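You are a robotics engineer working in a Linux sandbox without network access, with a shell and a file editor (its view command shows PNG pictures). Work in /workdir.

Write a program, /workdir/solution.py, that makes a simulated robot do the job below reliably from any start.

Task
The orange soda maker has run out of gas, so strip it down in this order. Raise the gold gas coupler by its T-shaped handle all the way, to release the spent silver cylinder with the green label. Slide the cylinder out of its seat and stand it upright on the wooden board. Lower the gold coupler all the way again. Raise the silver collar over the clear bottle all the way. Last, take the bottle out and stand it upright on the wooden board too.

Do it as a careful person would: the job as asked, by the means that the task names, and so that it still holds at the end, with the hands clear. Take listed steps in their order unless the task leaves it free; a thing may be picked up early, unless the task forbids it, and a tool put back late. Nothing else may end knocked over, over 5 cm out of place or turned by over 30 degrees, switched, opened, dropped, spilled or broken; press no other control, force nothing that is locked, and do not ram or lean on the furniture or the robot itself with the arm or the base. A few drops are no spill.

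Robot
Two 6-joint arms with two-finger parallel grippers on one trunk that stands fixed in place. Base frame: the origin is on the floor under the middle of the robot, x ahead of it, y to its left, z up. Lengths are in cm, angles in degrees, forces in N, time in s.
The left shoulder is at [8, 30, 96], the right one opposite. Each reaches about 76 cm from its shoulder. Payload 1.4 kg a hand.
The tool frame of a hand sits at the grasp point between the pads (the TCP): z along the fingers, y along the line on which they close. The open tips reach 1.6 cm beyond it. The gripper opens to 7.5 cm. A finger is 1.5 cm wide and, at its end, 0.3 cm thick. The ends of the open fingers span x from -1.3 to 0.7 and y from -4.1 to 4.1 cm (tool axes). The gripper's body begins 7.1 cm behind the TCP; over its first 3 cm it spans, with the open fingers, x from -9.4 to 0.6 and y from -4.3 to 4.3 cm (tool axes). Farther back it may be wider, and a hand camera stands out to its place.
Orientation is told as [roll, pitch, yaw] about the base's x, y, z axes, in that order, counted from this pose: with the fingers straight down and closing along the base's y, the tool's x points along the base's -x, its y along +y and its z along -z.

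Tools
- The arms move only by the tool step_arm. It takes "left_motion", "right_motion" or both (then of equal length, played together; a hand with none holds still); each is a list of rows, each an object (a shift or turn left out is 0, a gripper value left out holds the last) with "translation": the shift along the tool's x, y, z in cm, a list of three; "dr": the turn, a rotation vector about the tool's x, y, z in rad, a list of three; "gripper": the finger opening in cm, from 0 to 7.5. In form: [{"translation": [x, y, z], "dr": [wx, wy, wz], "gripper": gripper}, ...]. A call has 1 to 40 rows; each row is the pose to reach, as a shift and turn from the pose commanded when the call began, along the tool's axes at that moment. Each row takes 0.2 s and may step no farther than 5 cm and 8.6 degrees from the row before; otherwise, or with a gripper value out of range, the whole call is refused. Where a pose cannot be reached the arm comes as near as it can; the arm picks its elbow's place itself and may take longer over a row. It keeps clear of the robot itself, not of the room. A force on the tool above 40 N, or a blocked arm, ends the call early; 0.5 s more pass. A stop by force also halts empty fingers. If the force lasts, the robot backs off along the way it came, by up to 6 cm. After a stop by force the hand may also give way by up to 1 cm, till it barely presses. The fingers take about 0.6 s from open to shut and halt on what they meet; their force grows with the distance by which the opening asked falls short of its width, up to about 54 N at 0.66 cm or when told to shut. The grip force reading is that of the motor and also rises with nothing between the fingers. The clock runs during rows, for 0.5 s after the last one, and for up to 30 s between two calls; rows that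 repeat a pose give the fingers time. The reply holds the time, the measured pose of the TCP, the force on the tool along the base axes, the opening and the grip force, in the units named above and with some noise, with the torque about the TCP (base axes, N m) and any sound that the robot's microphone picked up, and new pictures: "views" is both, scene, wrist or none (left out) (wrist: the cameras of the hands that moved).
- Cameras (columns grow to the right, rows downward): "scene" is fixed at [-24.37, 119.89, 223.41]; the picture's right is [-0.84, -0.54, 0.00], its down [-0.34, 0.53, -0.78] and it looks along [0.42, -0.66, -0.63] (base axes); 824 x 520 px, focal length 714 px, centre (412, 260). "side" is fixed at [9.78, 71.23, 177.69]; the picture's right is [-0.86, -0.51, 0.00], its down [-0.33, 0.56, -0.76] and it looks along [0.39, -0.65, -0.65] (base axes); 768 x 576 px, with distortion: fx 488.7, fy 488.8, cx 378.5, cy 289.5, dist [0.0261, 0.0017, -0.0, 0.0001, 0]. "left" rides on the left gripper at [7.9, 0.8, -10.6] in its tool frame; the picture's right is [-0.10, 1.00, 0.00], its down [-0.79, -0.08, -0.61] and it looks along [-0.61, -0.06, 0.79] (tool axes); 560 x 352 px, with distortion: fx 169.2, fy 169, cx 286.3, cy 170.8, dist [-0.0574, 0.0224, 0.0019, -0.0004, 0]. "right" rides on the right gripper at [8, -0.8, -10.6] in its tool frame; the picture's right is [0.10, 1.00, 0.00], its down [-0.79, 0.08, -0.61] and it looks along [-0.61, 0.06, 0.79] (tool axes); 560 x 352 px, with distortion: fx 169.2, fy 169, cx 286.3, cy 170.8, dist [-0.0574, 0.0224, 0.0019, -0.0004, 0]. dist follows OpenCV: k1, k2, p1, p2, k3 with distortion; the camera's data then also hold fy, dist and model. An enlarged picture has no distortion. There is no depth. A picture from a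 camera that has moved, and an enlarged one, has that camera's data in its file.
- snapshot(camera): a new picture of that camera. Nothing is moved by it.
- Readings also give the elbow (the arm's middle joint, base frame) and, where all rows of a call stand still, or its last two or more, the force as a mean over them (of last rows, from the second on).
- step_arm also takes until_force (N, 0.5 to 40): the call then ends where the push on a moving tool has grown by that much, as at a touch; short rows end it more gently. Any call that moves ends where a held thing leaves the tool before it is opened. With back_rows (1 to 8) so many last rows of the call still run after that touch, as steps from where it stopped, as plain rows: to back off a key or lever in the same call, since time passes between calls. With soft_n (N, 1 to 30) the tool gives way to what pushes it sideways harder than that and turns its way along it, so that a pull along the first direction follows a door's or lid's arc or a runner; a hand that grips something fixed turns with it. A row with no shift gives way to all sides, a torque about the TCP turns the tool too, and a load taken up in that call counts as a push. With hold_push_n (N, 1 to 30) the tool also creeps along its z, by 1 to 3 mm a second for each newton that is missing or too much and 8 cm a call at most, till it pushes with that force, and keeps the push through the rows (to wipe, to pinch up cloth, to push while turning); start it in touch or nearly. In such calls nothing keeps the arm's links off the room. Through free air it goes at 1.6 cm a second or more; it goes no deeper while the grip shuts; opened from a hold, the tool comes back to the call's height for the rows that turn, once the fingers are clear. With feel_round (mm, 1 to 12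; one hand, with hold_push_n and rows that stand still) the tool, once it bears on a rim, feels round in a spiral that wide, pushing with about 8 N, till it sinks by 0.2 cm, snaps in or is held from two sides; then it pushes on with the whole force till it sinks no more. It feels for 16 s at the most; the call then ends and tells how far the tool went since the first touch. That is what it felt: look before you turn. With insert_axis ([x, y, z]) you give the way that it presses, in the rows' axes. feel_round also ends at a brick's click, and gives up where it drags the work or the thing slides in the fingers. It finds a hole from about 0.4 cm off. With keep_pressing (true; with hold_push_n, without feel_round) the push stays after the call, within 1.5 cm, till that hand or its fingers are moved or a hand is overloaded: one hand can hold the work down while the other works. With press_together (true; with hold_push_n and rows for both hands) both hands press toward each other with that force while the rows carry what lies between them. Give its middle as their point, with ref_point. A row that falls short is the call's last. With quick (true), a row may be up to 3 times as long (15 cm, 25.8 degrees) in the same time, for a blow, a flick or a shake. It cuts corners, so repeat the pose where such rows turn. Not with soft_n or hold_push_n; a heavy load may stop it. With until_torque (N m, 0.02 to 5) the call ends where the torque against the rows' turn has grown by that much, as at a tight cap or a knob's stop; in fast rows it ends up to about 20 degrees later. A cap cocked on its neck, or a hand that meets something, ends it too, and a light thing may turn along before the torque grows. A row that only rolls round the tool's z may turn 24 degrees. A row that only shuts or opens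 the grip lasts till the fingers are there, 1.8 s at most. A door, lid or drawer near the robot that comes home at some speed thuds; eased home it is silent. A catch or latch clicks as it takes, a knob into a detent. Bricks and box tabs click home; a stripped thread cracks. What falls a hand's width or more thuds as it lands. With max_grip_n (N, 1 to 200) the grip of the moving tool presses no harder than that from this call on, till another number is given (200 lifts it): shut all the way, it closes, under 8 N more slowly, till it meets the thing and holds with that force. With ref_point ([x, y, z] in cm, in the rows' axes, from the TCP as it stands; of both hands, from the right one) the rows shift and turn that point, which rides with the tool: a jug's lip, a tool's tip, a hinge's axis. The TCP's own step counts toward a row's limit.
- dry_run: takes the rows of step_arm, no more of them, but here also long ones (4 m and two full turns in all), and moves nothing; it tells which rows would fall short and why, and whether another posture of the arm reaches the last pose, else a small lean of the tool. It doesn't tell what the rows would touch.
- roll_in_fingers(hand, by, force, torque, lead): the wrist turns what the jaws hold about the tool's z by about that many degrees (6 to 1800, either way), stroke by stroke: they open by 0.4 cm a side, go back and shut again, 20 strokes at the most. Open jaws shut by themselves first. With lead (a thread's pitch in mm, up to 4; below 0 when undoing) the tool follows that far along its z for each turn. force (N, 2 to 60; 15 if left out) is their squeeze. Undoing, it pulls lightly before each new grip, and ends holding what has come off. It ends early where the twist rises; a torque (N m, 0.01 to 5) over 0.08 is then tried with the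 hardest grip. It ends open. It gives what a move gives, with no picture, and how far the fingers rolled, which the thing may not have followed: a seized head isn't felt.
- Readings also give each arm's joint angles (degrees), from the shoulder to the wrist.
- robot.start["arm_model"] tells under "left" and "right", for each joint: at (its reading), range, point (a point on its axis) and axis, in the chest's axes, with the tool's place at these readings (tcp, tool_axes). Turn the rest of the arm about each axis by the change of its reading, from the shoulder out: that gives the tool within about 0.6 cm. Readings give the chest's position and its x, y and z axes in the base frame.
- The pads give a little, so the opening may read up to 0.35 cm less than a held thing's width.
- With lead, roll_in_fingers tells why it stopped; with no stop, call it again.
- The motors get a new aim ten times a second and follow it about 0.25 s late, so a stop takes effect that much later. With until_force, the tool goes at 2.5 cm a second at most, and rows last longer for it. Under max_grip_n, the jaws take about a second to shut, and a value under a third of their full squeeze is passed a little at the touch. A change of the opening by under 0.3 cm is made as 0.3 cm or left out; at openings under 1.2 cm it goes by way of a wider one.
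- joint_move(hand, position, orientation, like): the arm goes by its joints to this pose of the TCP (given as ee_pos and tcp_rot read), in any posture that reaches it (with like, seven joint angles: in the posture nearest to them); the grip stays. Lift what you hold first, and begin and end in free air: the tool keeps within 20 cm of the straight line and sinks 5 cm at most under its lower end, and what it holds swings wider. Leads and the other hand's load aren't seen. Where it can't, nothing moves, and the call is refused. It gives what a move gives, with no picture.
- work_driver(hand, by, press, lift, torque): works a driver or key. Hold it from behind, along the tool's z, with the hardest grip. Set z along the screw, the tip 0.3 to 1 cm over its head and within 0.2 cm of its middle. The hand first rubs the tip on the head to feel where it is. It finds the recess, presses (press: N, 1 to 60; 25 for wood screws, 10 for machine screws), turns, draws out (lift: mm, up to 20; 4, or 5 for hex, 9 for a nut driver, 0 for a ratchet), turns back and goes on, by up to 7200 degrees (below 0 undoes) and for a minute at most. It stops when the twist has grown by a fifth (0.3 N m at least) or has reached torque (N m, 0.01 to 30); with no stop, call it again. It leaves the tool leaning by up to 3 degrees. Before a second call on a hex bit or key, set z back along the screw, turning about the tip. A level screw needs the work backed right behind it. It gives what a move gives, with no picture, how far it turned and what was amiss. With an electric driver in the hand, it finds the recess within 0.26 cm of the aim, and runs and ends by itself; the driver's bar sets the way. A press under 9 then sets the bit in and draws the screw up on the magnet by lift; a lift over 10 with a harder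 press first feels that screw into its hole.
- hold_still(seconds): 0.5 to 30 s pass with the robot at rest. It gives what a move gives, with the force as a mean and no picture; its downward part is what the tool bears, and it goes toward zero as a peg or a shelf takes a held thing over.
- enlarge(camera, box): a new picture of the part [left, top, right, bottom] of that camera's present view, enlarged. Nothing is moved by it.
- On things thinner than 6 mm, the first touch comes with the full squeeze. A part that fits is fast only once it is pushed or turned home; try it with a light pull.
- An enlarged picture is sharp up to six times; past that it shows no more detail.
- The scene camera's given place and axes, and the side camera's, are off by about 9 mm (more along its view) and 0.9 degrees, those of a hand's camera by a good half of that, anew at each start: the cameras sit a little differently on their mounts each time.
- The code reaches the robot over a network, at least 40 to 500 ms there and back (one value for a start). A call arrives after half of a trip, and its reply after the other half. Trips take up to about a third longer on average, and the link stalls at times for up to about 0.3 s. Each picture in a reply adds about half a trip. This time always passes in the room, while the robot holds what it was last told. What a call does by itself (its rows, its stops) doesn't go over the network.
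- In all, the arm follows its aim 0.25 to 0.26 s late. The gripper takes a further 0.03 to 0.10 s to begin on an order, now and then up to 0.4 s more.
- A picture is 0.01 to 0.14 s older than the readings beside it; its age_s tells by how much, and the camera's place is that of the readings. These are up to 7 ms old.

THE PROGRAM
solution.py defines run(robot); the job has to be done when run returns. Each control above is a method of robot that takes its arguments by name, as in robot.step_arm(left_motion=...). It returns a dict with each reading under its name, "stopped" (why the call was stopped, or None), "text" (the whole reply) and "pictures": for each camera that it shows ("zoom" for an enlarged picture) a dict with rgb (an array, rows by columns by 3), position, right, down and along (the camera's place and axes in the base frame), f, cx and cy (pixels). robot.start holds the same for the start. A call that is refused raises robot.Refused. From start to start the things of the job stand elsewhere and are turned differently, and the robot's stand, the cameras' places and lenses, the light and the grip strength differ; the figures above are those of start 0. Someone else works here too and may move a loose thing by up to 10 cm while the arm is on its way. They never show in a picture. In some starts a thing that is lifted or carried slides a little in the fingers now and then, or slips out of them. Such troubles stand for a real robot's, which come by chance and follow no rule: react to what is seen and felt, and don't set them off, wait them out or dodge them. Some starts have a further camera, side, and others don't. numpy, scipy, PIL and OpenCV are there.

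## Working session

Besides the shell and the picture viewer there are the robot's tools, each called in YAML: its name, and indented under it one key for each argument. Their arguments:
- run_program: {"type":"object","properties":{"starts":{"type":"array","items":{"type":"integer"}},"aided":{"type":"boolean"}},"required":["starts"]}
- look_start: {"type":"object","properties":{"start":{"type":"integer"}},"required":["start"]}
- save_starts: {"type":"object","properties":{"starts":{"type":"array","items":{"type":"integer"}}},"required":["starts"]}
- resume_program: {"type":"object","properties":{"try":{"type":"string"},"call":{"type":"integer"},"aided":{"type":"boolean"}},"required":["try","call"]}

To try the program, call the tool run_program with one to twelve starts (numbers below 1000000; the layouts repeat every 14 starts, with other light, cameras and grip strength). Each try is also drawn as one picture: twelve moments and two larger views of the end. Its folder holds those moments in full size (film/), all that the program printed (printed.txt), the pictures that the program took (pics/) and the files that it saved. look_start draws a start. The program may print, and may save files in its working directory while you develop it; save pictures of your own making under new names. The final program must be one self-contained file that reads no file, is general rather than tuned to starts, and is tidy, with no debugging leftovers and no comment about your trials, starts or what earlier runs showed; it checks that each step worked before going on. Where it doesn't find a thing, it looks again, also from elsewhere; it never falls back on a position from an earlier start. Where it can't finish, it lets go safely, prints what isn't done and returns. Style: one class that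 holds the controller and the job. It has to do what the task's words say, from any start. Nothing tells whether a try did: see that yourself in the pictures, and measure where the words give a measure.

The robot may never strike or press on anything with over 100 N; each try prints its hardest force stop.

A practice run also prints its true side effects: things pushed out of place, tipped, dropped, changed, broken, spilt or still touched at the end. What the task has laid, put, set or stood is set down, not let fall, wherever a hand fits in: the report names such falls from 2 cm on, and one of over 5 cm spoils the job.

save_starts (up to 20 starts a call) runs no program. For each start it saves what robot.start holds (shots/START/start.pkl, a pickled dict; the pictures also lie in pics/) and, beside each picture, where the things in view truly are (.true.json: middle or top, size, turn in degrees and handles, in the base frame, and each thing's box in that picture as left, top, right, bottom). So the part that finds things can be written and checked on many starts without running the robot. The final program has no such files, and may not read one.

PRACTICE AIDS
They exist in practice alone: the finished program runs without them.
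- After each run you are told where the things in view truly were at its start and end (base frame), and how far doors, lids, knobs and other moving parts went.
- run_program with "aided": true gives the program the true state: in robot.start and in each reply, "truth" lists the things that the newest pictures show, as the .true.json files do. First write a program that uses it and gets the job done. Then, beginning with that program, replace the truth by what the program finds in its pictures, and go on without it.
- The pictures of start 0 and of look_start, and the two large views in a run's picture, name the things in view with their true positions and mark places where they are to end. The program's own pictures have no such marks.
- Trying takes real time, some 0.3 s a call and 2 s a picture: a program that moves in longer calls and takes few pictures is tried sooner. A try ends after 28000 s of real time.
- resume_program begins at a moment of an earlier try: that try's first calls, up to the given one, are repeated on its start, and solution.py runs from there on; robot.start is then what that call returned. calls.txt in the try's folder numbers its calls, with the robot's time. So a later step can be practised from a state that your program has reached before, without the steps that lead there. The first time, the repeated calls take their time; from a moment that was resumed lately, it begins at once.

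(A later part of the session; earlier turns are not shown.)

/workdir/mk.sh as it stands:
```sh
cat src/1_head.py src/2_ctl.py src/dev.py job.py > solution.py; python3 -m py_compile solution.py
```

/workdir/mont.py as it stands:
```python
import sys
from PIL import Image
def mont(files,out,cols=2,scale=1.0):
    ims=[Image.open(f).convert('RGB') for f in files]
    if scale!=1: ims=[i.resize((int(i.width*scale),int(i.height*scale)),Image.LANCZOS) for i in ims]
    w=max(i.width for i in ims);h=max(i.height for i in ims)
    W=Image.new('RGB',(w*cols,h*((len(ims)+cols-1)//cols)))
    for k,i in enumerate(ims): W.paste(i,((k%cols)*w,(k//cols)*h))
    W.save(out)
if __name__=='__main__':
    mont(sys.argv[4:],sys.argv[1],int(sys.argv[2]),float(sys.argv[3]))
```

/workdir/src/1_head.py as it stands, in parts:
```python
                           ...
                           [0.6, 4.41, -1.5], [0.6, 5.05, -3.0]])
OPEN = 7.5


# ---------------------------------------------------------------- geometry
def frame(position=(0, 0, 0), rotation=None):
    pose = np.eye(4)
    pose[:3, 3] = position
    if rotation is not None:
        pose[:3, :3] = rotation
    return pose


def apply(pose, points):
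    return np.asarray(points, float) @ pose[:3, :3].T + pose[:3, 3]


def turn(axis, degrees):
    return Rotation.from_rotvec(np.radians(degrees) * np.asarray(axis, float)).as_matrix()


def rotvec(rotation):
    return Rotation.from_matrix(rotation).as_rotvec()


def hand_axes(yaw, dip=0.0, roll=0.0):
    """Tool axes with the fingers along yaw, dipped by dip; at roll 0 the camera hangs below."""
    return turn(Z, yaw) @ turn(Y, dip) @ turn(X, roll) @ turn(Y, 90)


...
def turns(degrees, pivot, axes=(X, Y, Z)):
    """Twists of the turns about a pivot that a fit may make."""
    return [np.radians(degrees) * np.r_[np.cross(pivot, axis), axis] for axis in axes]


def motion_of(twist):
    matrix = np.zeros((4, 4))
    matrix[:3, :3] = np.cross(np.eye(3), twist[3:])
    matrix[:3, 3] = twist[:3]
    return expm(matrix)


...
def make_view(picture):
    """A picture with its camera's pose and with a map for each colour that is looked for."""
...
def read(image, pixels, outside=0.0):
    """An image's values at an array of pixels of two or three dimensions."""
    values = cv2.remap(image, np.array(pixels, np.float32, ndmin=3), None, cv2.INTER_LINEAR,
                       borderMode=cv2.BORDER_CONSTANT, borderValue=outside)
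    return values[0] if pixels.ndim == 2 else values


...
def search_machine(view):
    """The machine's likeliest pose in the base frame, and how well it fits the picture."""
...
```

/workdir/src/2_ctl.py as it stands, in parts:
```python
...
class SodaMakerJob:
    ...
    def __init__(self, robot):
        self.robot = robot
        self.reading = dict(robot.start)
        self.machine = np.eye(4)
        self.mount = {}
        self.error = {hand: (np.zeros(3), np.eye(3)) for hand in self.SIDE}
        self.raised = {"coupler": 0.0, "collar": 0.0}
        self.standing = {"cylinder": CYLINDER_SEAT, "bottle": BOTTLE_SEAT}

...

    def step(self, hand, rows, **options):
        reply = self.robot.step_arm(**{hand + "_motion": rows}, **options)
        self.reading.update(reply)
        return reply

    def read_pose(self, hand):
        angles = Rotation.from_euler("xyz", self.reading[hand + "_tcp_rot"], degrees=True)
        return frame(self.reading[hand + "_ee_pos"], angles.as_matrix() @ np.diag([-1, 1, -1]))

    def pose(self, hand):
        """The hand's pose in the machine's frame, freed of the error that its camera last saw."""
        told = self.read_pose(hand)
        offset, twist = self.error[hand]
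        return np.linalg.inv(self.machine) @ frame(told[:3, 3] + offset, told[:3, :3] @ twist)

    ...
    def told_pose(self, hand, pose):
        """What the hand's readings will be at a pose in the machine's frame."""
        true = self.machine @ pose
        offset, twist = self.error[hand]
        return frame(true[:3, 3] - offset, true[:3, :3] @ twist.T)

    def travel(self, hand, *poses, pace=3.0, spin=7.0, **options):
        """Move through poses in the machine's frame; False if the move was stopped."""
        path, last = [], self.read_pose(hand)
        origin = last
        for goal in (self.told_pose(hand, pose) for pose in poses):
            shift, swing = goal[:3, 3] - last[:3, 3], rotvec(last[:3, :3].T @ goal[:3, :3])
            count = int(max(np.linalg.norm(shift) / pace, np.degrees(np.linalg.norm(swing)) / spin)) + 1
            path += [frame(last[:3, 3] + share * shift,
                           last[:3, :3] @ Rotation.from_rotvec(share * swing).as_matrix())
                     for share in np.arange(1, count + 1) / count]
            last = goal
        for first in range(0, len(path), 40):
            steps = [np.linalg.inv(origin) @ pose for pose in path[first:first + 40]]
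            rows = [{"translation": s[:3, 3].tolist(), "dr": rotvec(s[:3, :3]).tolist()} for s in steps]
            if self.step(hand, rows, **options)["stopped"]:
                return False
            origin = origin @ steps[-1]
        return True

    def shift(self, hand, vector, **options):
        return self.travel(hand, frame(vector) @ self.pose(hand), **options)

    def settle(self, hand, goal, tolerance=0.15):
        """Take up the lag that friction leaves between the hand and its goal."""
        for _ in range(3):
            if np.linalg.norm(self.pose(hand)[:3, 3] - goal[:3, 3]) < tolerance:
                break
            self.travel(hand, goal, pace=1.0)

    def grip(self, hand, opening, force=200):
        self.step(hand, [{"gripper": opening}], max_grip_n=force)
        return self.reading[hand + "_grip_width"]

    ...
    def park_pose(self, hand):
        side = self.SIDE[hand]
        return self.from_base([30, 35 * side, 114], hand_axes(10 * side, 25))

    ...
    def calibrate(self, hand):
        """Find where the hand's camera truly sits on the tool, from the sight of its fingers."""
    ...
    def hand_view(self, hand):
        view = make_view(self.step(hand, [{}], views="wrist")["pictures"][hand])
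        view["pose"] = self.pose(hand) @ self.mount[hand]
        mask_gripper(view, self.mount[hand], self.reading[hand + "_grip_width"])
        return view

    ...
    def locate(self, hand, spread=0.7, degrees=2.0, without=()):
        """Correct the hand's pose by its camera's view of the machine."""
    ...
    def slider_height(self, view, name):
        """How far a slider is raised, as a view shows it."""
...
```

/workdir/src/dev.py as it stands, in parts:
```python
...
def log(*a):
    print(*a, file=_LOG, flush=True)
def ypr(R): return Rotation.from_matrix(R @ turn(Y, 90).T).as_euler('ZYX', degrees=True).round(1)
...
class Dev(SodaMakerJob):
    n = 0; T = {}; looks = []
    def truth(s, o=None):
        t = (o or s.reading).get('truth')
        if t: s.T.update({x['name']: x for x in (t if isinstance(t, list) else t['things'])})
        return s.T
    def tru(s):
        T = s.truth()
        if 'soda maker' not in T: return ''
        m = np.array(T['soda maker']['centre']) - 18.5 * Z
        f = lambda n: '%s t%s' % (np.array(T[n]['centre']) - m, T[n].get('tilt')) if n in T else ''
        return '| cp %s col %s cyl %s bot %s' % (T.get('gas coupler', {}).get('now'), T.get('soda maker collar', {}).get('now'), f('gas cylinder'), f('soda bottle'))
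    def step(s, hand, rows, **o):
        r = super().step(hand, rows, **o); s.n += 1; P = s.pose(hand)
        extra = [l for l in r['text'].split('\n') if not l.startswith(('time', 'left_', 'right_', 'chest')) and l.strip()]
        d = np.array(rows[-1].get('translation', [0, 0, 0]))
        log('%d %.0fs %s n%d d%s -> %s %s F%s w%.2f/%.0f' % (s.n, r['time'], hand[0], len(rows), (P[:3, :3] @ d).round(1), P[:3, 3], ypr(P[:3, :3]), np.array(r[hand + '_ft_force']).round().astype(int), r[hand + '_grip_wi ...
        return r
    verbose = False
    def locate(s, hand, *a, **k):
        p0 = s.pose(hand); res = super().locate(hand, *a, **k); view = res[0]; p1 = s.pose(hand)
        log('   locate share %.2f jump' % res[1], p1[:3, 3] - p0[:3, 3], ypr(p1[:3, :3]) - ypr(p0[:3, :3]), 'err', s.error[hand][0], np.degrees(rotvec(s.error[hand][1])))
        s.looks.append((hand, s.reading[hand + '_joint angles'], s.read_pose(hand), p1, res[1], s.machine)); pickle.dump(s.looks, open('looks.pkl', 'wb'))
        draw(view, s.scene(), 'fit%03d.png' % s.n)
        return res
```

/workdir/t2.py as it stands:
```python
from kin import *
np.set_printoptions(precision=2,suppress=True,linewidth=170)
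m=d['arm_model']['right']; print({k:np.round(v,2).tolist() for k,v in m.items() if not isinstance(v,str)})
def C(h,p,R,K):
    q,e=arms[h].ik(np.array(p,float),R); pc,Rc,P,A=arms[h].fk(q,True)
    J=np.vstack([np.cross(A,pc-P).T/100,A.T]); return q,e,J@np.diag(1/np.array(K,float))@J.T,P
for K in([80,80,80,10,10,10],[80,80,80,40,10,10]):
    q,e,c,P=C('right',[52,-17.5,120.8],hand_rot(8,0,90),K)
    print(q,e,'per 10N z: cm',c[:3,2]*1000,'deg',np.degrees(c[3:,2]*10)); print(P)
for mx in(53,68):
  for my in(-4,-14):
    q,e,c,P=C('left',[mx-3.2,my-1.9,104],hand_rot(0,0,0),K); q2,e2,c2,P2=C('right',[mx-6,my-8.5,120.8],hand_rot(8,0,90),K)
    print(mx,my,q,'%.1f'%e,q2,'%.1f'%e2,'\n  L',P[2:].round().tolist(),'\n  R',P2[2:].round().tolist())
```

```bash
cd /workdir && sed -i 's/^m=d.*/print(d["arm_model"]["right"])/' t2.py && python3 t2.py; python3 mont.py a.png 2 1 runs/005_start1/film/0[358]*.png runs/005_start1/film/11*.png
```

```text
{'at': [0.27, 26.79, 0.0, 93.32, 59.88, 90.5, -0.2], 'range': [[-148.0, 173.0], [-88.0, 118.0], [0.0, 0.0], [2.0, 175.0], [-88.0, 88.0], [2.0, 178.0], [-118.0, 118.0]], 'point': [[6.0, -30.0, -4.09], [8.0, -29.99, 0.0], [8.0, -29.99, 0.0], [19.9, -29.93, 23.57], [44.1, -29.82, 16.46], [48.05, -29.8, 9.06], [44.1, -29.85, 5.53]], 'axis': [[0.0, 0.0, 1.0], [-0.0047, 1.0, 0.0], [0.0, 0.0, 0.0], [-0.0047, 1.0, 0.0], [-0.0047, 1.0, 0.0], [-1.0, -0.0047, -0.0001], [0.0001, -0.0086, -1.0]], 'slides': [False, False, False, False, False, False, False], 'tcp': [39.71, -30.0, -7.57], 'tool_axes': [[-1.0, -0.0082, -0.0001], [-0.0082, 0.9999, -0.0086], [0.0001, -0.0086, -1.0]]}
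[ 10.94  -8.47 115.19 -16.73  92.94  90.  ] 0.007251349260762491 per 10N z: cm [-1.31 -0.25 11.71] deg [  6.42 -19.96  -0.  ]
[[  6.   -29.99  91.9 ]
 [  7.96 -29.61  95.99]
 [  4.14 -30.34 122.11]
 [ 28.87 -25.57 120.8 ]
 [ 36.14 -24.16 124.75]
 [ 39.64 -23.67 120.8 ]]
[ 10.94  -8.47 115.19 -16.73  92.94  90.  ] 0.007251349260762491 per 10N z: cm [-1.31 -0.25  7.31] deg [ 4.44 -9.73 -0.  ]
[[  6.   -29.99  91.9 ]
 [  7.96 -29.61  95.99]
 [  4.14 -30.34 122.11]
 [ 28.87 -25.57 120.8 ]
 [ 36.14 -24.16 124.75]
 [ 39.64 -23.67 120.8 ]]
53 -4 [ 52.87  28.93  99.94 -38.9  142.88  -0.02] 0.0 [ 23.31 -15.92 121.01 -15.1  105.3   90.  ] 0.0 
  L [[15.0, 18.0, 119.0], [29.0, 0.0, 108.0], [33.0, -6.0, 112.0], [37.0, -6.0, 108.0]] 
  R [[1.0, -32.0, 121.0], [24.0, -22.0, 121.0], [31.0, -19.0, 125.0], [35.0, -19.0, 121.0]]
53 -14 [ 59.38  47.06  69.5  -26.58 149.37  -0.01] 0.0 [  1.89 -21.02 124.4  -13.39  83.88  89.99] 0.0 
  L [[17.0, 12.0, 114.0], [29.0, -10.0, 108.0], [33.0, -16.0, 112.0], [37.0, -16.0, 108.0]] 
  R [[-1.0, -30.0, 121.0], [24.0, -29.0, 121.0], [31.0, -29.0, 125.0], [35.0, -29.0, 121.0]]
68 -4 [ 40.41  52.72  59.22 -21.95 130.4   -0.  ] 0.0 [ 15.09  15.28  89.97 -15.26  97.09  90.  ] 0.0 
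  L [[24.0, 15.0, 112.0], [43.0, -1.0, 108.0], [48.0, -6.0, 112.0], [52.0, -6.0, 108.0]] 
  R [[15.0, -28.0, 121.0], [39.0, -21.0, 121.0], [46.0, -19.0, 125.0], [50.0, -19.0, 121.0]]
68 -14 [ 47.27  80.29   7.25   1.37 136.29  -0.53] 2.7 [  1.18  12.12  93.9  -16.04  83.18  90.  ] 0.0 
  L [[25.0, 9.0, 100.0], [41.0, -8.0, 107.0], [46.0, -14.0, 112.0], [50.0, -14.0, 108.0]] 
  R [[14.0, -30.0, 122.0], [39.0, -29.0, 121.0], [46.0, -29.0, 125.0], [50.0, -29.0, 121.0]]
```

View /workdir/a.png

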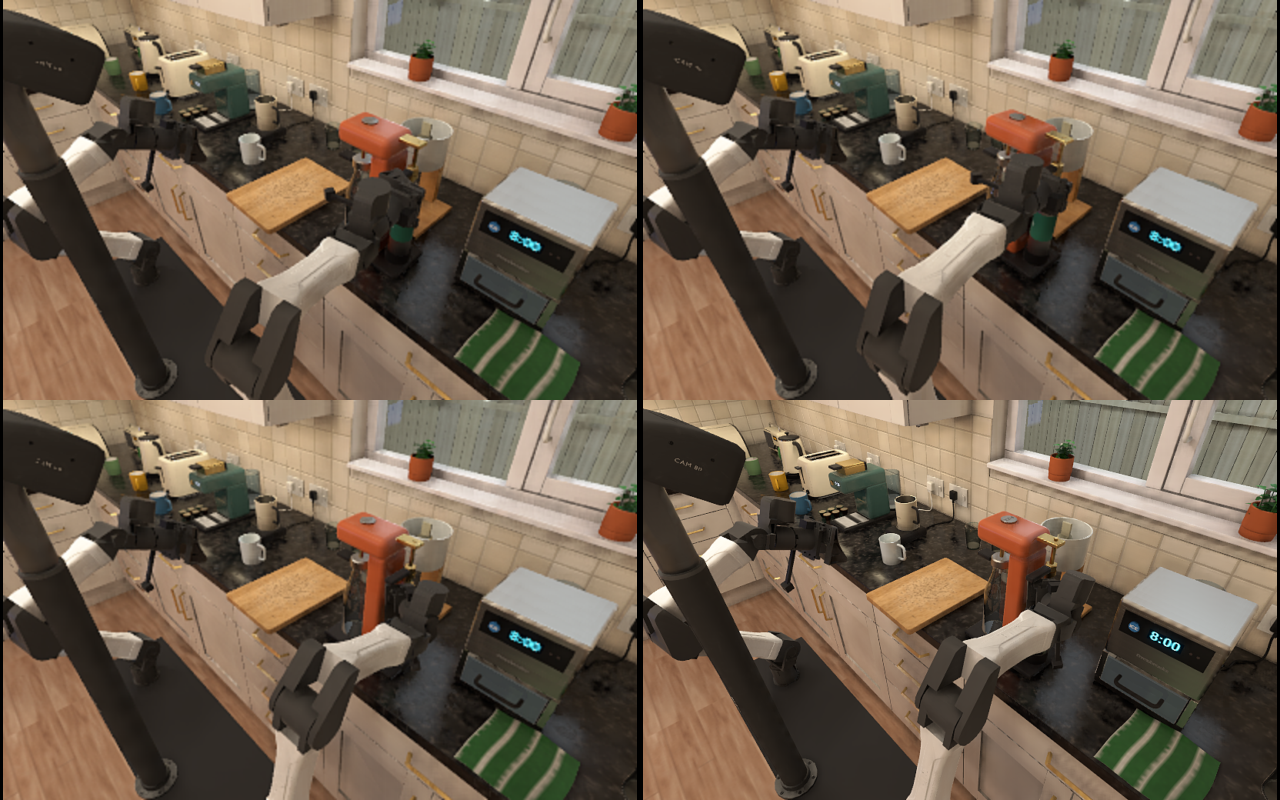

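```bash
cd /workdir && python3 - <<'E'
s=open('src/2_ctl.py').read()
a=s.index("    def step(self"); b=s.index("    def read_pose")
s=s[:a]+'''    def step(self, rows, **options):
        reply = self.robot.step_arm(**{hand + "_motion": rows[hand] for hand in rows}, **options)
        self.reading.update(reply)
        return reply

'''+s[b:]
a=s.index("    def travel(self"); b=s.index("    def shift(self")
s=s[:a]+'''    def steer(self, routes, pace=3.0, spin=7.0, **options):
        """Lead the hands' aims through equally many poses in the base frame; False if stopped."""
        paths = {hand: [self.aim[hand]] for hand in routes}
        for goals in zip(*routes.values()):
            legs = [difference(paths[hand][-1], goal) for hand, goal in zip(routes, goals)]
            count = 1 + int(max(max(np.linalg.norm(leg[:3]) / pace, np.linalg.norm(leg[3:]) / np.radians(spin))
                                for leg in legs))
            for path, leg in zip(paths.values(), legs):
                path += [nudged(path[-1], leg * k / count) for k in range(1, count + 1)]
        for first in range(1, len(next(iter(paths.values()))), 40):
            rows = {}
            for hand, path in paths.items():
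                steps = [np.linalg.inv(self.aim[hand]) @ pose for pose in path[first:first + 40]]
                rows[hand] = [{"translation": s[:3, 3].tolist(), "dr": rotvec(s[:3, :3]).tolist()} for s in steps]
                self.aim[hand] = self.aim[hand] @ steps[-1]
            if self.step(rows, **options)["stopped"]:
                self.aim.update({hand: self.read_pose(hand) for hand in routes})
                return False
        return True

    def travel(self, hand, *poses, **options):
        """Move through poses in the machine's frame, making up for the hand's present lag."""
        lag = difference(self.read_pose(hand), self.aim[hand])
        return self.steer({hand: [nudged(self.told_pose(hand, pose), lag) for pose in poses]}, **options)

    def give(self, hand, force):
        """How far the aim has to lie beyond the tool for the soft joints to press with a force."""
        model, motion, jacobian = self.robot.start["arm_model"][hand], np.eye(4), []
        joints = zip(model["point"], model["axis"], model["at"], self.reading[hand + "_joint angles"])
        tool = self.read_pose(hand)[:3, 3] - self.reading["chest position"]
        for point, axis, zero, angle in joints:
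            direction = motion[:3, :3] @ axis
            jacobian.append(np.r_[np.cross(direction, tool - apply(motion, point)), direction])
            motion = motion @ motion_of(turns(angle - zero, point, [np.array(axis)])[0])
        jacobian = np.array(jacobian)
        return (jacobian[:, :3] @ force / JOINT_STIFFNESS) @ jacobian

'''+s[b:]
s=s.replace('self.step(hand, [{"gripper": opening}], max_grip_n=force)','self.step({hand: [{"gripper": opening}]}, max_grip_n=force)')
s=s.replace('self.step(hand, [{}], views="wrist")','self.step({hand: [{}]}, views="wrist")')
s=s.replace('''        self.mount = {}
''','''        self.mount = {}
        self.aim = {hand: self.read_pose(hand) for hand in self.SIDE}
''')
open('src/2_ctl.py','w').write(s)
s=open('src/1_head.py').read()
s=s.replace('''def hand_axes(''','''def difference(start, end):
    """The shift and the turn that lead from one pose to another."""
    return np.r_[end[:3, 3] - start[:3, 3], rotvec(end[:3, :3] @ start[:3, :3].T)]


def nudged(pose, change):
    return frame(pose[:3, 3] + change[:3], Rotation.from_rotvec(change[3:]).as_matrix() @ pose[:3, :3])


def hand_axes(''')
s=s.replace('''OPEN = 7.5
''','''OPEN = 7.5
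JOINT_STIFFNESS = 100 * np.array([80, 80, np.inf, 80, 40, 10, 10])  # N cm per radian
''')
open('src/1_head.py','w').write(s)
s=open('src/dev.py').read()
a=s.index("    def step(s"); b=s.index("    verbose = False")
s=s[:a]+'''    rec = []
    def step(s, rows, **o):
        r = super().step(rows, **o); s.n += 1
        extra = [l[:150] for l in r['text'].split('\\n') if not l.startswith(('time', 'left', 'right', 'chest', 'stopped')) and l.strip()]
        s.rec.append((s.n, {h: s.aim[h].copy() for h in s.SIDE}, {k: v for k, v in r.items() if k not in ('pictures', 'text')}))
        pickle.dump(s.rec, open('rec.pkl', 'wb'))
        for hand in rows:
            P = s.pose(hand); lag = difference(s.read_pose(hand), s.aim[hand])
            log('%d %.0fs %s n%d' % (s.n, r['time'], hand[0], len(rows[hand])), P[:3, 3].round(1), ypr(P[:3, :3]), 'lag', lag[:3].round(1), np.degrees(lag[3:]).round().astype(int), 'F%s w%.2f/%.0f' % (np.array(r[hand + '_ft_force']).round().astype(int), r[hand + '_grip_width'], r[hand + '_finger_force']), r['stopped'] or '', extra or '', s.tru() if s.verbose else '')
        return r
'''+s[b:]
s=s.replace("return '| cp %s col %s cyl %s bot %s' % (","return '| m %s t%s cp %s col %s cyl %s bot %s' % (m, T['soda maker']['tilt'], ")
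open('src/dev.py','w').write(s)
E
cat > job.py <<'E'
def run(robot):
    s=Dev(robot); s.truth()
    for h in s.SIDE: s.calibrate(h)
    P,q=search_machine(make_view(robot.start['pictures']['scene'])); log(P[:3,3],q)
    s.machine=frame(P[:3,3],turn(Z,np.degrees(rotvec(P[:3,:3])[2])))
    s.steer({h:[frame([30,30*s.SIDE[h],100],hand_axes(0,90)),s.machine@s.park_pose(h)] for h in s.SIDE})
    h='right'
    s.travel(h,frame([-20,-20,19],hand_axes(30,25))); s.locate(h,2,3.5); s.locate(h)
    A=hand_axes(8,0,90); tab=np.array([-6.,-8.5,29.8])
    s.travel(h,frame(tab-10*A[:,2],A)); v,_=s.locate(h,1,3)
    s.grip(h,4.5)
    g=frame(tab-4.5*A[:,2],A); s.travel(h,g); s.settle(h,g); s.locate(h)
    h='left'
    s.travel(h,frame([-22,12,19],hand_axes(-20,25))); s.locate(h,2,3.5); s.locate(h)
    B=hand_axes(0); col=np.array([-2.8,-1.875,13.])
    s.travel(h,frame(col-12*B[:,2],B)); s.locate(h,1,3)
    s.grip(h,6.8)
    g=frame(col-5*B[:,2],B); s.travel(h,g); s.settle(h,g); s.locate(h)
    g=frame(col,B); s.travel(h,g,pace=1.5); s.settle(h,g); s.verbose=True
    s.grip(h,0)
    h='right'; s.locate(h)
    g=frame(tab,A); s.travel(h,g,pace=1.5); s.settle(h,g)
    s.grip(h,0)
    R0=s.read_pose('right'); L0=s.read_pose('left'); F=0; last=0
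    for i in range(16):
        rise=s.read_pose('right')[2,3]-R0[2,3]
        if rise-last<.7: F+=2.5
        last=rise
        log('force',F,'rise %.2f'%rise)
        ok=s.steer({'right':[nudged(frame(rise*Z)@R0,s.give('right',F*Z))],'left':[nudged(L0,s.give('left',-(F+2)*Z))]},pace=1.)
        if not ok or (rise>5.0 and s.read_pose('right')[2,3]-R0[2,3]-rise<.3): break
    s.locate('right',without=['coupler'])
    s.steer({h:[s.read_pose(h)] for h in s.SIDE})
    s.grip('right',4.5); s.shift('right',-8*A[:,2]); v,_=s.locate('right',without=['coupler']); log(s.slider_height(v,'coupler'))
    s.grip('left',6.8); s.shift('left',-10*X)
E
sh mk.sh
```

```text
(no output)
```

run_program:
  starts: [1]
  aided: true

```text
start 1: the program ran to its end; ended at 71 s after 41 calls; force stops 0; side effects: none; picture: runs/006_start1/film.png
truly, at the start (base frame, cm): gas coupler middle [55.7, -17.5, 121.3], slid to -0.0 (shut 0.0, open 5.2); gas cylinder middle [58.0, -17.5, 106.2], turned 180.0 degrees; wooden board middle [56.6, 26.9, 92.1], turned 179.0 degrees; soda maker collar middle [58.0, -1.6, 116.6], slid to 4.5 (shut 0.0, open 4.5); soda bottle middle [58.0, -2.8, 103.8], turned 180.0 degrees; dish cloth middle [53.2, -53.2, 91.1], its own corners [[43.8, -43.4, 91.1], [43.3, -62.1, 91.1], [62.1, -62.7, 91.1], [62.6, -44.1, 91.1]], 100% lying open; cutlery drawer middle [65.7, 23.0, 77.1], slid to 0.0 (shut 0.0, open 41.0); candle drawer middle [65.4, -42.0, 76.9], slid to 0.0 (shut 0.0, open 41.0); ice drawer middle [68.0, -43.0, 95.5], slid to 0.0 (shut 0.0, open 14.0); soda maker middle [58.0, -9.0, 109.5], turned 180.0 degrees; ice button middle [62.5, -37.0, 113.0], slid to -0.0 (shut 0.0, open 0.2); milk jug middle [60.3, 52.1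, 96.0], turned -80.0 degrees; wrapping drawer middle [65.7, 23.0, 61.2], slid to 0.0 (shut 0.0, open 41.0)
truly, at the end (base frame, cm): gas coupler middle [55.5, -17.5, 121.8], slid to 0.59 (shut 0.0, open 5.2); gas cylinder middle [57.8, -17.5, 106.2], turned -180.0 degrees; wooden board middle [56.6, 26.9, 92.1], turned 179.0 degrees; soda maker collar middle [57.8, -1.5, 116.6], slid to 4.5 (shut 0.0, open 4.5); soda bottle middle [57.8, -2.8, 103.8], turned 180.0 degrees; soda maker middle [57.8, -9.0, 109.5], turned 180.0 degrees; fizz button middle [57.8, -4.0, 128.3], slid to -0.0 (shut 0.0, open 0.2); ice button middle [62.5, -37.0, 113.0], slid to -0.0 (shut 0.0, open 0.2); old filter cartridge middle [78.0, -8.0, 116.9], turned -90.0 degrees; ice maker middle [79.0, -43.0, 104.5], turned -90.0 degrees; ice drawer middle [68.0, -43.0, 95.5], slid to 0.0 (shut 0.0, open 14.0); water filter middle [78.5, -8.0, 106.0], turned -90.0 degrees; candle drawer middle [65.4, -42.0, 76.9], slid to 0.0 (shut 0.0, open 41.0); dish cloth middle [53.2, -53.2, 91.1], its own corners [[43.8, -43.4, 91.1], [43.3, -62.1, 91.1], [62.1, -62.7, 91.1], [62.6, -44.1, 91.1]], 100% lying open
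truly, parts that move: gas coupler slides from 0 (shut) to 52 (open) mm: -0 at the start, -0 to 5.9 on the way, 5.9 at the end; soda maker collar slides from 0 (shut) to 45 (open) mm: 45 at the start, 45 to 45 on the way, 45 at the end; cutlery drawer slides from 0 (shut) to 410 (open) mm: 0 at the start, 0 to 0 on the way, 0 at the end; candle drawer slides from 0 (shut) to 410 (open) mm: 0 at the start, 0 to 0 on the way, 0 at the end; ice drawer slides from 0 (shut) to 140 (open) mm: 0 at the start, 0 to 0 on the way, 0 at the end; ice button slides from 0 (shut) to 2 (open) mm: -0 at the start, -0 to -0 on the way, -0 at the end; wrapping drawer slides from 0 (shut) to 410 (open) mm: 0 at the start, 0 to 0 on the way, 0 at the end; fizz button slides from 0 (shut) to 2 (open) mm: -0 at the start, -0 to -0 on the way, -0 at the end
```

```bash
cd /workdir && cut -c1-230 runs/006_start1/log.txt | sed 's/ cyl .*//' | grep -v ' n1 .*w7.50' | tail -62
```

```text
1 4s r n15 [-28.8 -26.5  23.1] [-11.   25.5  -0.2] lag [0.1 0.  0.1] [ 0 -1  0] F[-1 -1  0] w7.50/0   
2 6s r n6 [-20.1 -20.2  18.8] [29.6 25.2  0.2] lag [0.3 0.2 0.3] [ 0 -1  1] F[-3  1 -5] w7.50/0   
   locate share 0.56 jump [-0.62 -0.14 -0.78] [-0.6 -1.6 -3.8] err [-0.63 -0.13 -0.78] [ 0.64 -1.59 -3.56]
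   locate share 0.59 jump [ 0.23 -0.06  0.22] [ 0.4  0.4 -0.3] err [-0.4  -0.19 -0.58] [ 0.3  -1.2  -3.98]
5 13s r n15 [-15.8  -9.8  29.5] [ 8.8  0.1 89.5] lag [0.1 0.1 0.6] [ 0 -1  0] F[-2 -2 -3] w7.50/0   
   locate share 0.69 jump [0.11 1.18 0.87] [ 2.  -1.9  1.3] err [-0.3   0.97  0.28] [-1.56  0.77 -2.74]
7 16s r n1 [-15.6  -8.6  30.6] [10.8 -2.2 90.7] lag [0.1 0.1 0.4] [0 0 0] F[-1 -1 -1] w4.50/0   
8 18s r n2 [-10.6  -9.   29.7] [ 8.2  0.1 90.5] lag [ 0.2 -0.1  0.5] [ 0 -1  0] F[-3  0  0] w4.50/0   
9 19s r n1 [-10.4  -9.2  29.7] [ 7.8 -0.1 90.3] lag [ 0.2 -0.   0.5] [ 0 -1  0] F[-3  0 -2] w4.50/0   
10 20s r n1 [-10.4  -9.2  29.8] [ 7.8 -0.2 90.3] lag [ 0.2 -0.   0.5] [ 0 -1  0] F[-3  0 -2] w4.50/0   
   locate share 0.79 jump [-0.02  0.16 -0.02] [ 0.5 -0.1  0.2] err [-0.32  1.14  0.25] [-1.6   1.29 -2.5 ]
11 24s l n11 [-21.9  12.5  18.8] [-19.4  25.4   0.4] lag [ 0.2 -0.5  0.2] [ 0  0 -1] F[-2  3 -3] w7.50/0   
   locate share 0.67 jump [-0.26  0.51 -1.02] [ 2.2 -0.7  1.9] err [-0.26  0.54 -1.01] [-1.99 -0.65  0.92]
   locate share 0.67 jump [ 0.04 -0.05  0.08] [0.  0.1 0. ] err [-0.22  0.5  -0.95] [-2.02 -0.54  0.94]
14 29s l n6 [-14.6  -1.9  13.3] [-0.9 -0.4 -0.3] lag [ 0.  -0.4 -0.1] [0 0 0] F[-3  8  0] w7.50/0   
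   locate share 0.65 jump [ 0.43  0.29 -0.11] [-1.2 -0.2  1.1] err [ 0.2   0.84 -1.11] [-0.84 -0.67  2.07]
16 32s l n1 [-14.3  -1.6  13.4] [-1.9 -0.6  0.6] lag [ 0.  -0.3 -0.3] [0 0 0] F[-2  5 -1] w6.81/0   
17 34s l n3 [-8.  -1.9 13.1] [ 0.1 -0.2 -0.1] lag [ 0.3 -0.3 -0.4] [0 0 0] F[-5  6 -1] w6.81/0   
18 35s l n1 [-7.9 -2.  13. ] [ 0.1 -0.2 -0.1] lag [ 0.4 -0.2 -0.4] [0 0 0] F[-3  4  0] w6.81/0   
19 36s l n1 [-7.9 -2.  13. ] [ 0.1 -0.2 -0.1] lag [ 0.4 -0.2 -0.4] [0 0 0] F[-3  4  0] w6.81/0   
   locate share 0.52 jump [-0.94 -0.42 -0.92] [ 3.1 -3.7 -1.3] err [-0.74  0.41 -2.04] [-3.77 -4.56  0.9 ]
20 37s l n5 [-7.5 -2.2 12.4] [ 2.7 -3.2 -1.1] lag [5.1 0.2 0.2] [ 1  4 -3] F[-3  4 -1] w6.81/0   
21 38s l n5 [-7.5 -2.2 12.4] [ 2.7 -3.3 -1.1] lag [9.8 0.6 0.8] [ 2  7 -5] F[-4  5 -1] w6.81/0   
22 40s l n5 [-7.5 -2.2 12.4] [ 2.7 -3.3 -1.1] lag [14.6  1.   1.4] [ 3 10 -8] F[-4  5 -1] w6.81/0   
23 41s l n5 [-7.5 -2.2 12.4] [ 2.7 -3.3 -1.1] lag [19.3  1.4  2. ] [  4  14 -11] F[-3  5  0] w6.81/0   
24 42s l n1 [-7.5 -2.3 12.4] [ 2.4 -3.2 -1.1] lag [19.3  1.5  2. ] [  4  14 -10] F[-3  3  0] w0.00/40   | m [58. -9. 91.] t0 cp -0.0 col 4.5
25 44s r n1 [-10.4  -9.   30. ] [ 8.2 -0.4 90.3] lag [ 0.1 -0.   0.3] [0 0 0] F[-2  0 -2] w4.50/0   | m [58. -9. 91.] t0 cp -0.0 col 4.5
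   locate share 0.62 jump [-0.01  0.06 -0.04] [-1.1 -0.3  0.8] err [-0.33  1.2   0.2 ] [-1.84  0.22 -1.68]
26 46s r n3 [-6.1 -8.5 29.7] [ 7.9  0.4 89.8] lag [ 0.2 -0.   0.4] [ 0 -1  0] F[-5 -1 -3] w4.50/0   | m [58. -9. 91.] t0 cp -0.0 col 4.5
27 48s r n1 [-6.  -8.4 29.8] [ 7.9  0.2 90. ] lag [ 0.1 -0.1  0.3] [0 0 0] F[-3  0  0] w1.17/52   | m [58. -9. 91.] t0 cp 0.0 col 4.5
force 2.5 rise 0.00
28 52s r n21 [-6.  -8.4 29.9] [ 7.9  0.2 90.3] lag [-0.3 -0.1  1.8] [ 1 -2  0] F[-1  0 -2] w1.17/53   | m [58. -9. 91.] t0 cp 0.01 col 4.5
28 52s l n21 [-21.6  -6.8   4.3] [ 10.6 -11.   -0.7] lag [13.9  4.7  4.9] [ 2 10 -8] F[1 5 3] w0.00/41   | m [58. -9. 91.] t0 cp 0.01 col 4.5
force 5.0 rise 0.04
29 54s r n2 [-6.1 -8.5 29.9] [ 7.9  0.1 90.5] lag [-0.6 -0.1  3.6] [ 2 -5  0] F[ 0  0 -4] w1.17/52   | m [58. -9. 91.] t0 cp 0.01 col 4.5
29 54s l n2 [-21.8  -6.    3.5] [13.2 -8.8  0.1] lag [13.9  5.   5.1] [ 2  9 -7] F[ 4 -1  3] w0.00/40   | m [58. -9. 91.] t0 cp 0.01 col 4.5
force 7.5 rise 0.13
30 55s r n2 [-6.1 -8.4 30. ] [ 7.9  0.8 90.7] lag [-0.9 -0.2  5.4] [ 3 -8  0] F[ -4  -2 -10] w1.17/52   | m [58. -9. 91.] t0 cp 0.01 col 4.5
30 55s l n2 [-21.8  -5.6   2.3] [13.8 -8.2  2.7] lag [13.8  5.   5.3] [ 0  9 -7] F[4 1 3] w0.00/40   | m [58. -9. 91.] t0 cp 0.01 col 4.5
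force 10.0 rise 0.20
31 56s r n2 [-6.1 -8.5 30.1] [ 7.8  1.7 91. ] lag [-1.2 -0.1  7.3] [  4 -11   0] F[-1  1 -6] w1.20/52   | m [58. -9. 91.] t0 cp 0.02 col 4.5
31 56s l n2 [-22.   -5.1   0.7] [14.1 -7.7  7.5] lag [13.8  5.   5.8] [-3  8 -7] F[7 5 4] w0.00/40   | m [58. -9. 91.] t0 cp 0.02 col 4.5
force 12.5 rise 0.28
32 57s r n2 [-5.9 -8.4 30.3] [ 7.9  2.5 91.2] lag [-1.6 -0.3  9. ] [  4 -15   0] F[ -8  -1 -14] w1.20/52   | m [58.1 -9.  91. ] t0 cp 0.02 col 4.5
32 57s l n2 [-22.1  -4.7  -0.1] [14.8 -7.2  9.2] lag [13.7  5.1  5.8] [-4  8 -7] F[6 7 5] w0.00/40   | m [58.1 -9.  91. ] t0 cp 0.02 col 4.5
force 15.0 rise 0.44
33 59s r n3 [-5.8 -8.3 30.5] [ 7.8  2.6 91.3] lag [-2.1 -0.4 10.7] [  5 -17   0] F[ -5  -1 -18] w1.20/52   | m [58.2 -9.  91.1] t1 cp 0.16 col 4.5
33 59s l n3 [-22.2  -4.4  -1.2] [15.2 -6.8 11.3] lag [13.6  5.2  6. ] [-4  8 -7] F[ 7 -1  3] w0.00/40   | m [58.2 -9.  91.1] t1 cp 0.16 col 4.5
force 17.5 rise 0.73
34 61s r n3 [-5.4 -8.3 30.7] [ 7.7  3.7 91. ] lag [-2.8 -0.4 12.7] [  7 -21   0] F[-1 -1 -2] w1.20/52 stopped in row 3 (right hand): the arm was blocked; the commanded pose is now the measured one ['stops so far: 1'] | m [58.4 -9.
34 61s l n3 [-22.2  -4.2  -2.5] [14.7 -6.6 12.9] lag [13.5  5.4  6.5] [-5  7 -6] F[ 1 -5 -2] w0.00/40 stopped in row 3 (right hand): the arm was blocked; the commanded pose is now the measured one ['stops so far: 1'] | m [58.4 -9.
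35 62s r n1 [-5.4 -8.3 30.7] [ 7.7  3.7 91.1] lag [-0.  0.  0.] [0 0 0] F[-1 -1 -1] w1.20/52  ['stops so far: 1'] | m [58.4 -9.  91.1] t1 cp 0.59 col 4.5
   locate share 0.85 jump [-0.55 -0.11 -0.25] [ 1.3 -0.8 -0.9] err [-0.89  1.08 -0.04] [-2.69  1.49 -2.82]
36 64s l n1 [-22.3  -4.1  -2.7] [14.9 -6.6 11.2] lag [ 0.  -0.2  0.3] [1 0 0] F[ 0 -8 -4] w0.00/40  ['stops so far: 1'] | m [58.4 -9.  91.1] t1 cp 0.59 col 4.5
36 64s r n1 [-5.9 -8.4 30.5] [ 9.   2.9 90.1] lag [0. 0. 0.] [0 0 0] F[-1  0 -1] w1.20/52  ['stops so far: 1'] | m [58.4 -9.  91.1] t1 cp 0.59 col 4.5
37 65s r n1 [-5.9 -8.5 30.5] [ 9.   2.9 90.3] lag [ 0.   0.1 -0. ] [0 0 0] F[-1  0 -1] w4.50/0  ['stops so far: 1'] | m [57.8 -9.  91. ] t0 cp 0.59 col 4.5
38 66s r n3 [-13.6  -9.6  31.4] [ 9.2  1.4 90.3] lag [-0.3 -0.  -0.9] [0 1 0] F[5 0 3] w4.50/0  ['stops so far: 1'] | m [57.8 -9.  91. ] t0 cp 0.59 col 4.5
39 68s r n1 [-13.6  -9.5  31.3] [ 9.2  1.5 90.3] lag [-0.2 -0.  -0.8] [0 1 0] F[3 0 1] w4.50/0  ['stops so far: 1'] | m [57.8 -9.  91. ] t0 cp 0.59 col 4.5
   locate share 0.73 jump [ 0.53 -0.23 -0.18] [-0.2 -0.2  0.1] err [-0.33  0.82 -0.14] [-2.99  1.31 -2.71]
(np.float64(0.2910348802579562), np.float64(0.7169811320754716))
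40 70s l n1 [-22.3  -4.2  -2.1] [15.  -6.6 11. ] lag [ 0.  -0.  -0.3] [1 0 0] F[1 0 1] w6.78/0  ['stops so far: 1'] | m [57.8 -9.  91. ] t0 cp 0.59 col 4.5
41 71s l n4 [-23.8  -3.6  -2.2] [14.4 -6.3 23. ] lag [-8.4 -0.8 -0.2] [-10  -3  -1] F[8 7 8] w6.78/0  ['the left forearm leant on something, up to 11 N', 'stops so far: 1'] | m [57.8 -9.  91. ] t0 cp 0.59 col 4.5
```

```bash
cd /workdir && sed -i "s/if not l.startswith(('time', 'left', 'right', 'chest', 'stopped')) and l.strip()\]/if not l.startswith(('time', 'left_', 'right_', 'chest', 'stopped', 'stops so', 'truth')) and 'joints allow' not in l and l.strip()]/; s/l\[:150\]/l[:250]/" src/dev.py && cat > job.py <<'E'
import pickle as pk
def run(robot):
    s=Dev(robot); s.truth(); s.verbose=True
    s.machine=frame([58,-9,91]); h='right'
    log(robot.start['text'])
    R0=s.read_pose(h)
    for F in np.arange(4,40,2.):
        log(F)
        if not s.steer({h:[nudged(R0,s.give(h,-F*Z))]*3},pace=1.): break
    s.steer({h:[R0]})
    for z in np.arange(4,20,1.5):
        log(z)
        if not s.steer({h:[frame(-z*Z)@R0]*3},pace=1.): break
    s.steer({h:[R0]})
    ax=(s.read_pose(h)[:3,:3].T@-Z).tolist()
    for i in range(3):
        try: r=s.step({h:[{}]*15},hold_push_n=30,insert_axis=ax,keep_pressing=True)
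        except robot.Refused as e: log(e); break
    log(r['text'])
E
sh mk.sh
```

```text
(no output)
```

resume_program:
  try: "runs/006_start1"
  call: 27
  aided: true

```text
start 1: the program ran to its end; ended at 101 s after 34 calls; force stops 0; side effects: soda coupler is still touched; picture: runs/007_start1/film.png
truly, at the start (base frame, cm): gas coupler middle [55.7, -17.5, 121.3], slid to -0.0 (shut 0.0, open 5.2); gas cylinder middle [58.0, -17.5, 106.2], turned 180.0 degrees; wooden board middle [56.6, 26.9, 92.1], turned 179.0 degrees; soda maker collar middle [58.0, -1.6, 116.6], slid to 4.5 (shut 0.0, open 4.5); soda bottle middle [58.0, -2.8, 103.8], turned 180.0 degrees; dish cloth middle [53.2, -53.2, 91.1], its own corners [[43.8, -43.4, 91.1], [43.3, -62.1, 91.1], [62.1, -62.7, 91.1], [62.6, -44.1, 91.1]], 100% lying open; cutlery drawer middle [65.7, 23.0, 77.1], slid to 0.0 (shut 0.0, open 41.0); candle drawer middle [65.4, -42.0, 76.9], slid to 0.0 (shut 0.0, open 41.0); ice drawer middle [68.0, -43.0, 95.5], slid to 0.0 (shut 0.0, open 14.0); soda maker middle [58.0, -9.0, 109.5], turned 180.0 degrees; ice button middle [62.5, -37.0, 113.0], slid to -0.0 (shut 0.0, open 0.2); milk jug middle [60.3, 52.1, 96.0], turned -80.0 degrees; wrapping drawer middle [65.7, 23.0, 61.2], slid to 0.0 (shut 0.0, open 41.0)
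truly, at the end (base frame, cm): gas coupler middle [55.8, -21.2, 126.4], slid to 5.18 (shut 0.0, open 5.2); gas cylinder middle [58.1, -21.4, 106.2], turned 172.0 degrees; wooden board middle [56.6, 26.9, 92.1], turned 179.0 degrees; soda maker collar middle [60.1, -5.6, 116.6], slid to 4.5 (shut 0.0, open 4.5); soda bottle middle [59.9, -6.8, 103.8], turned 173.0 degrees; soda maker middle [59.2, -13.0, 109.5], turned 173.0 degrees; fizz button middle [59.8, -8.0, 128.3], slid to -0.0 (shut 0.0, open 0.2); ice button middle [62.5, -37.0, 113.0], slid to -0.0 (shut 0.0, open 0.2); old filter cartridge middle [78.0, -8.0, 116.9], turned -90.0 degrees; water filter middle [78.5, -8.0, 106.0], turned -90.0 degrees; ice drawer middle [68.0, -43.0, 95.5], slid to 0.0 (shut 0.0, open 14.0); ice maker middle [79.0, -43.0, 104.5], turned -90.0 degrees; dish cloth middle [53.2, -53.2, 91.1], its own corners [[43.8, -43.4, 91.1], [43.3, -62.1, 91.1], [62.1, -62.7, 91.1], [62.6, -44.1, 91.1]], 100% lying open; candle drawer middle [65.4, -42.0, 76.9], slid to 0.0 (shut 0.0, open 41.0); new filter cartridge middle [84.0, 4.5, 96.7], turned -90.0 degrees
truly, parts that move: gas coupler slides from 0 (shut) to 52 (open) mm: -0 at the start, -0 to 52 on the way, 51.8 at the end; soda maker collar slides from 0 (shut) to 45 (open) mm: 45 at the start, 45 to 45 on the way, 45 at the end; cutlery drawer slides from 0 (shut) to 410 (open) mm: 0 at the start, 0 to 0 on the way, 0 at the end; candle drawer slides from 0 (shut) to 410 (open) mm: 0 at the start, 0 to 0 on the way, 0 at the end; ice drawer slides from 0 (shut) to 140 (open) mm: 0 at the start, 0 to 0 on the way, 0 at the end; ice button slides from 0 (shut) to 2 (open) mm: -0 at the start, -0 to -0 on the way, -0 at the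 end; wrapping drawer slides from 0 (shut) to 410 (open) mm: 0 at the start, 0 to 0 on the way, 0 at the end; fizz button slides from 0 (shut) to 2 (open) mm: -0 at the start, -0 to -0 on the way, -0 at the end
```

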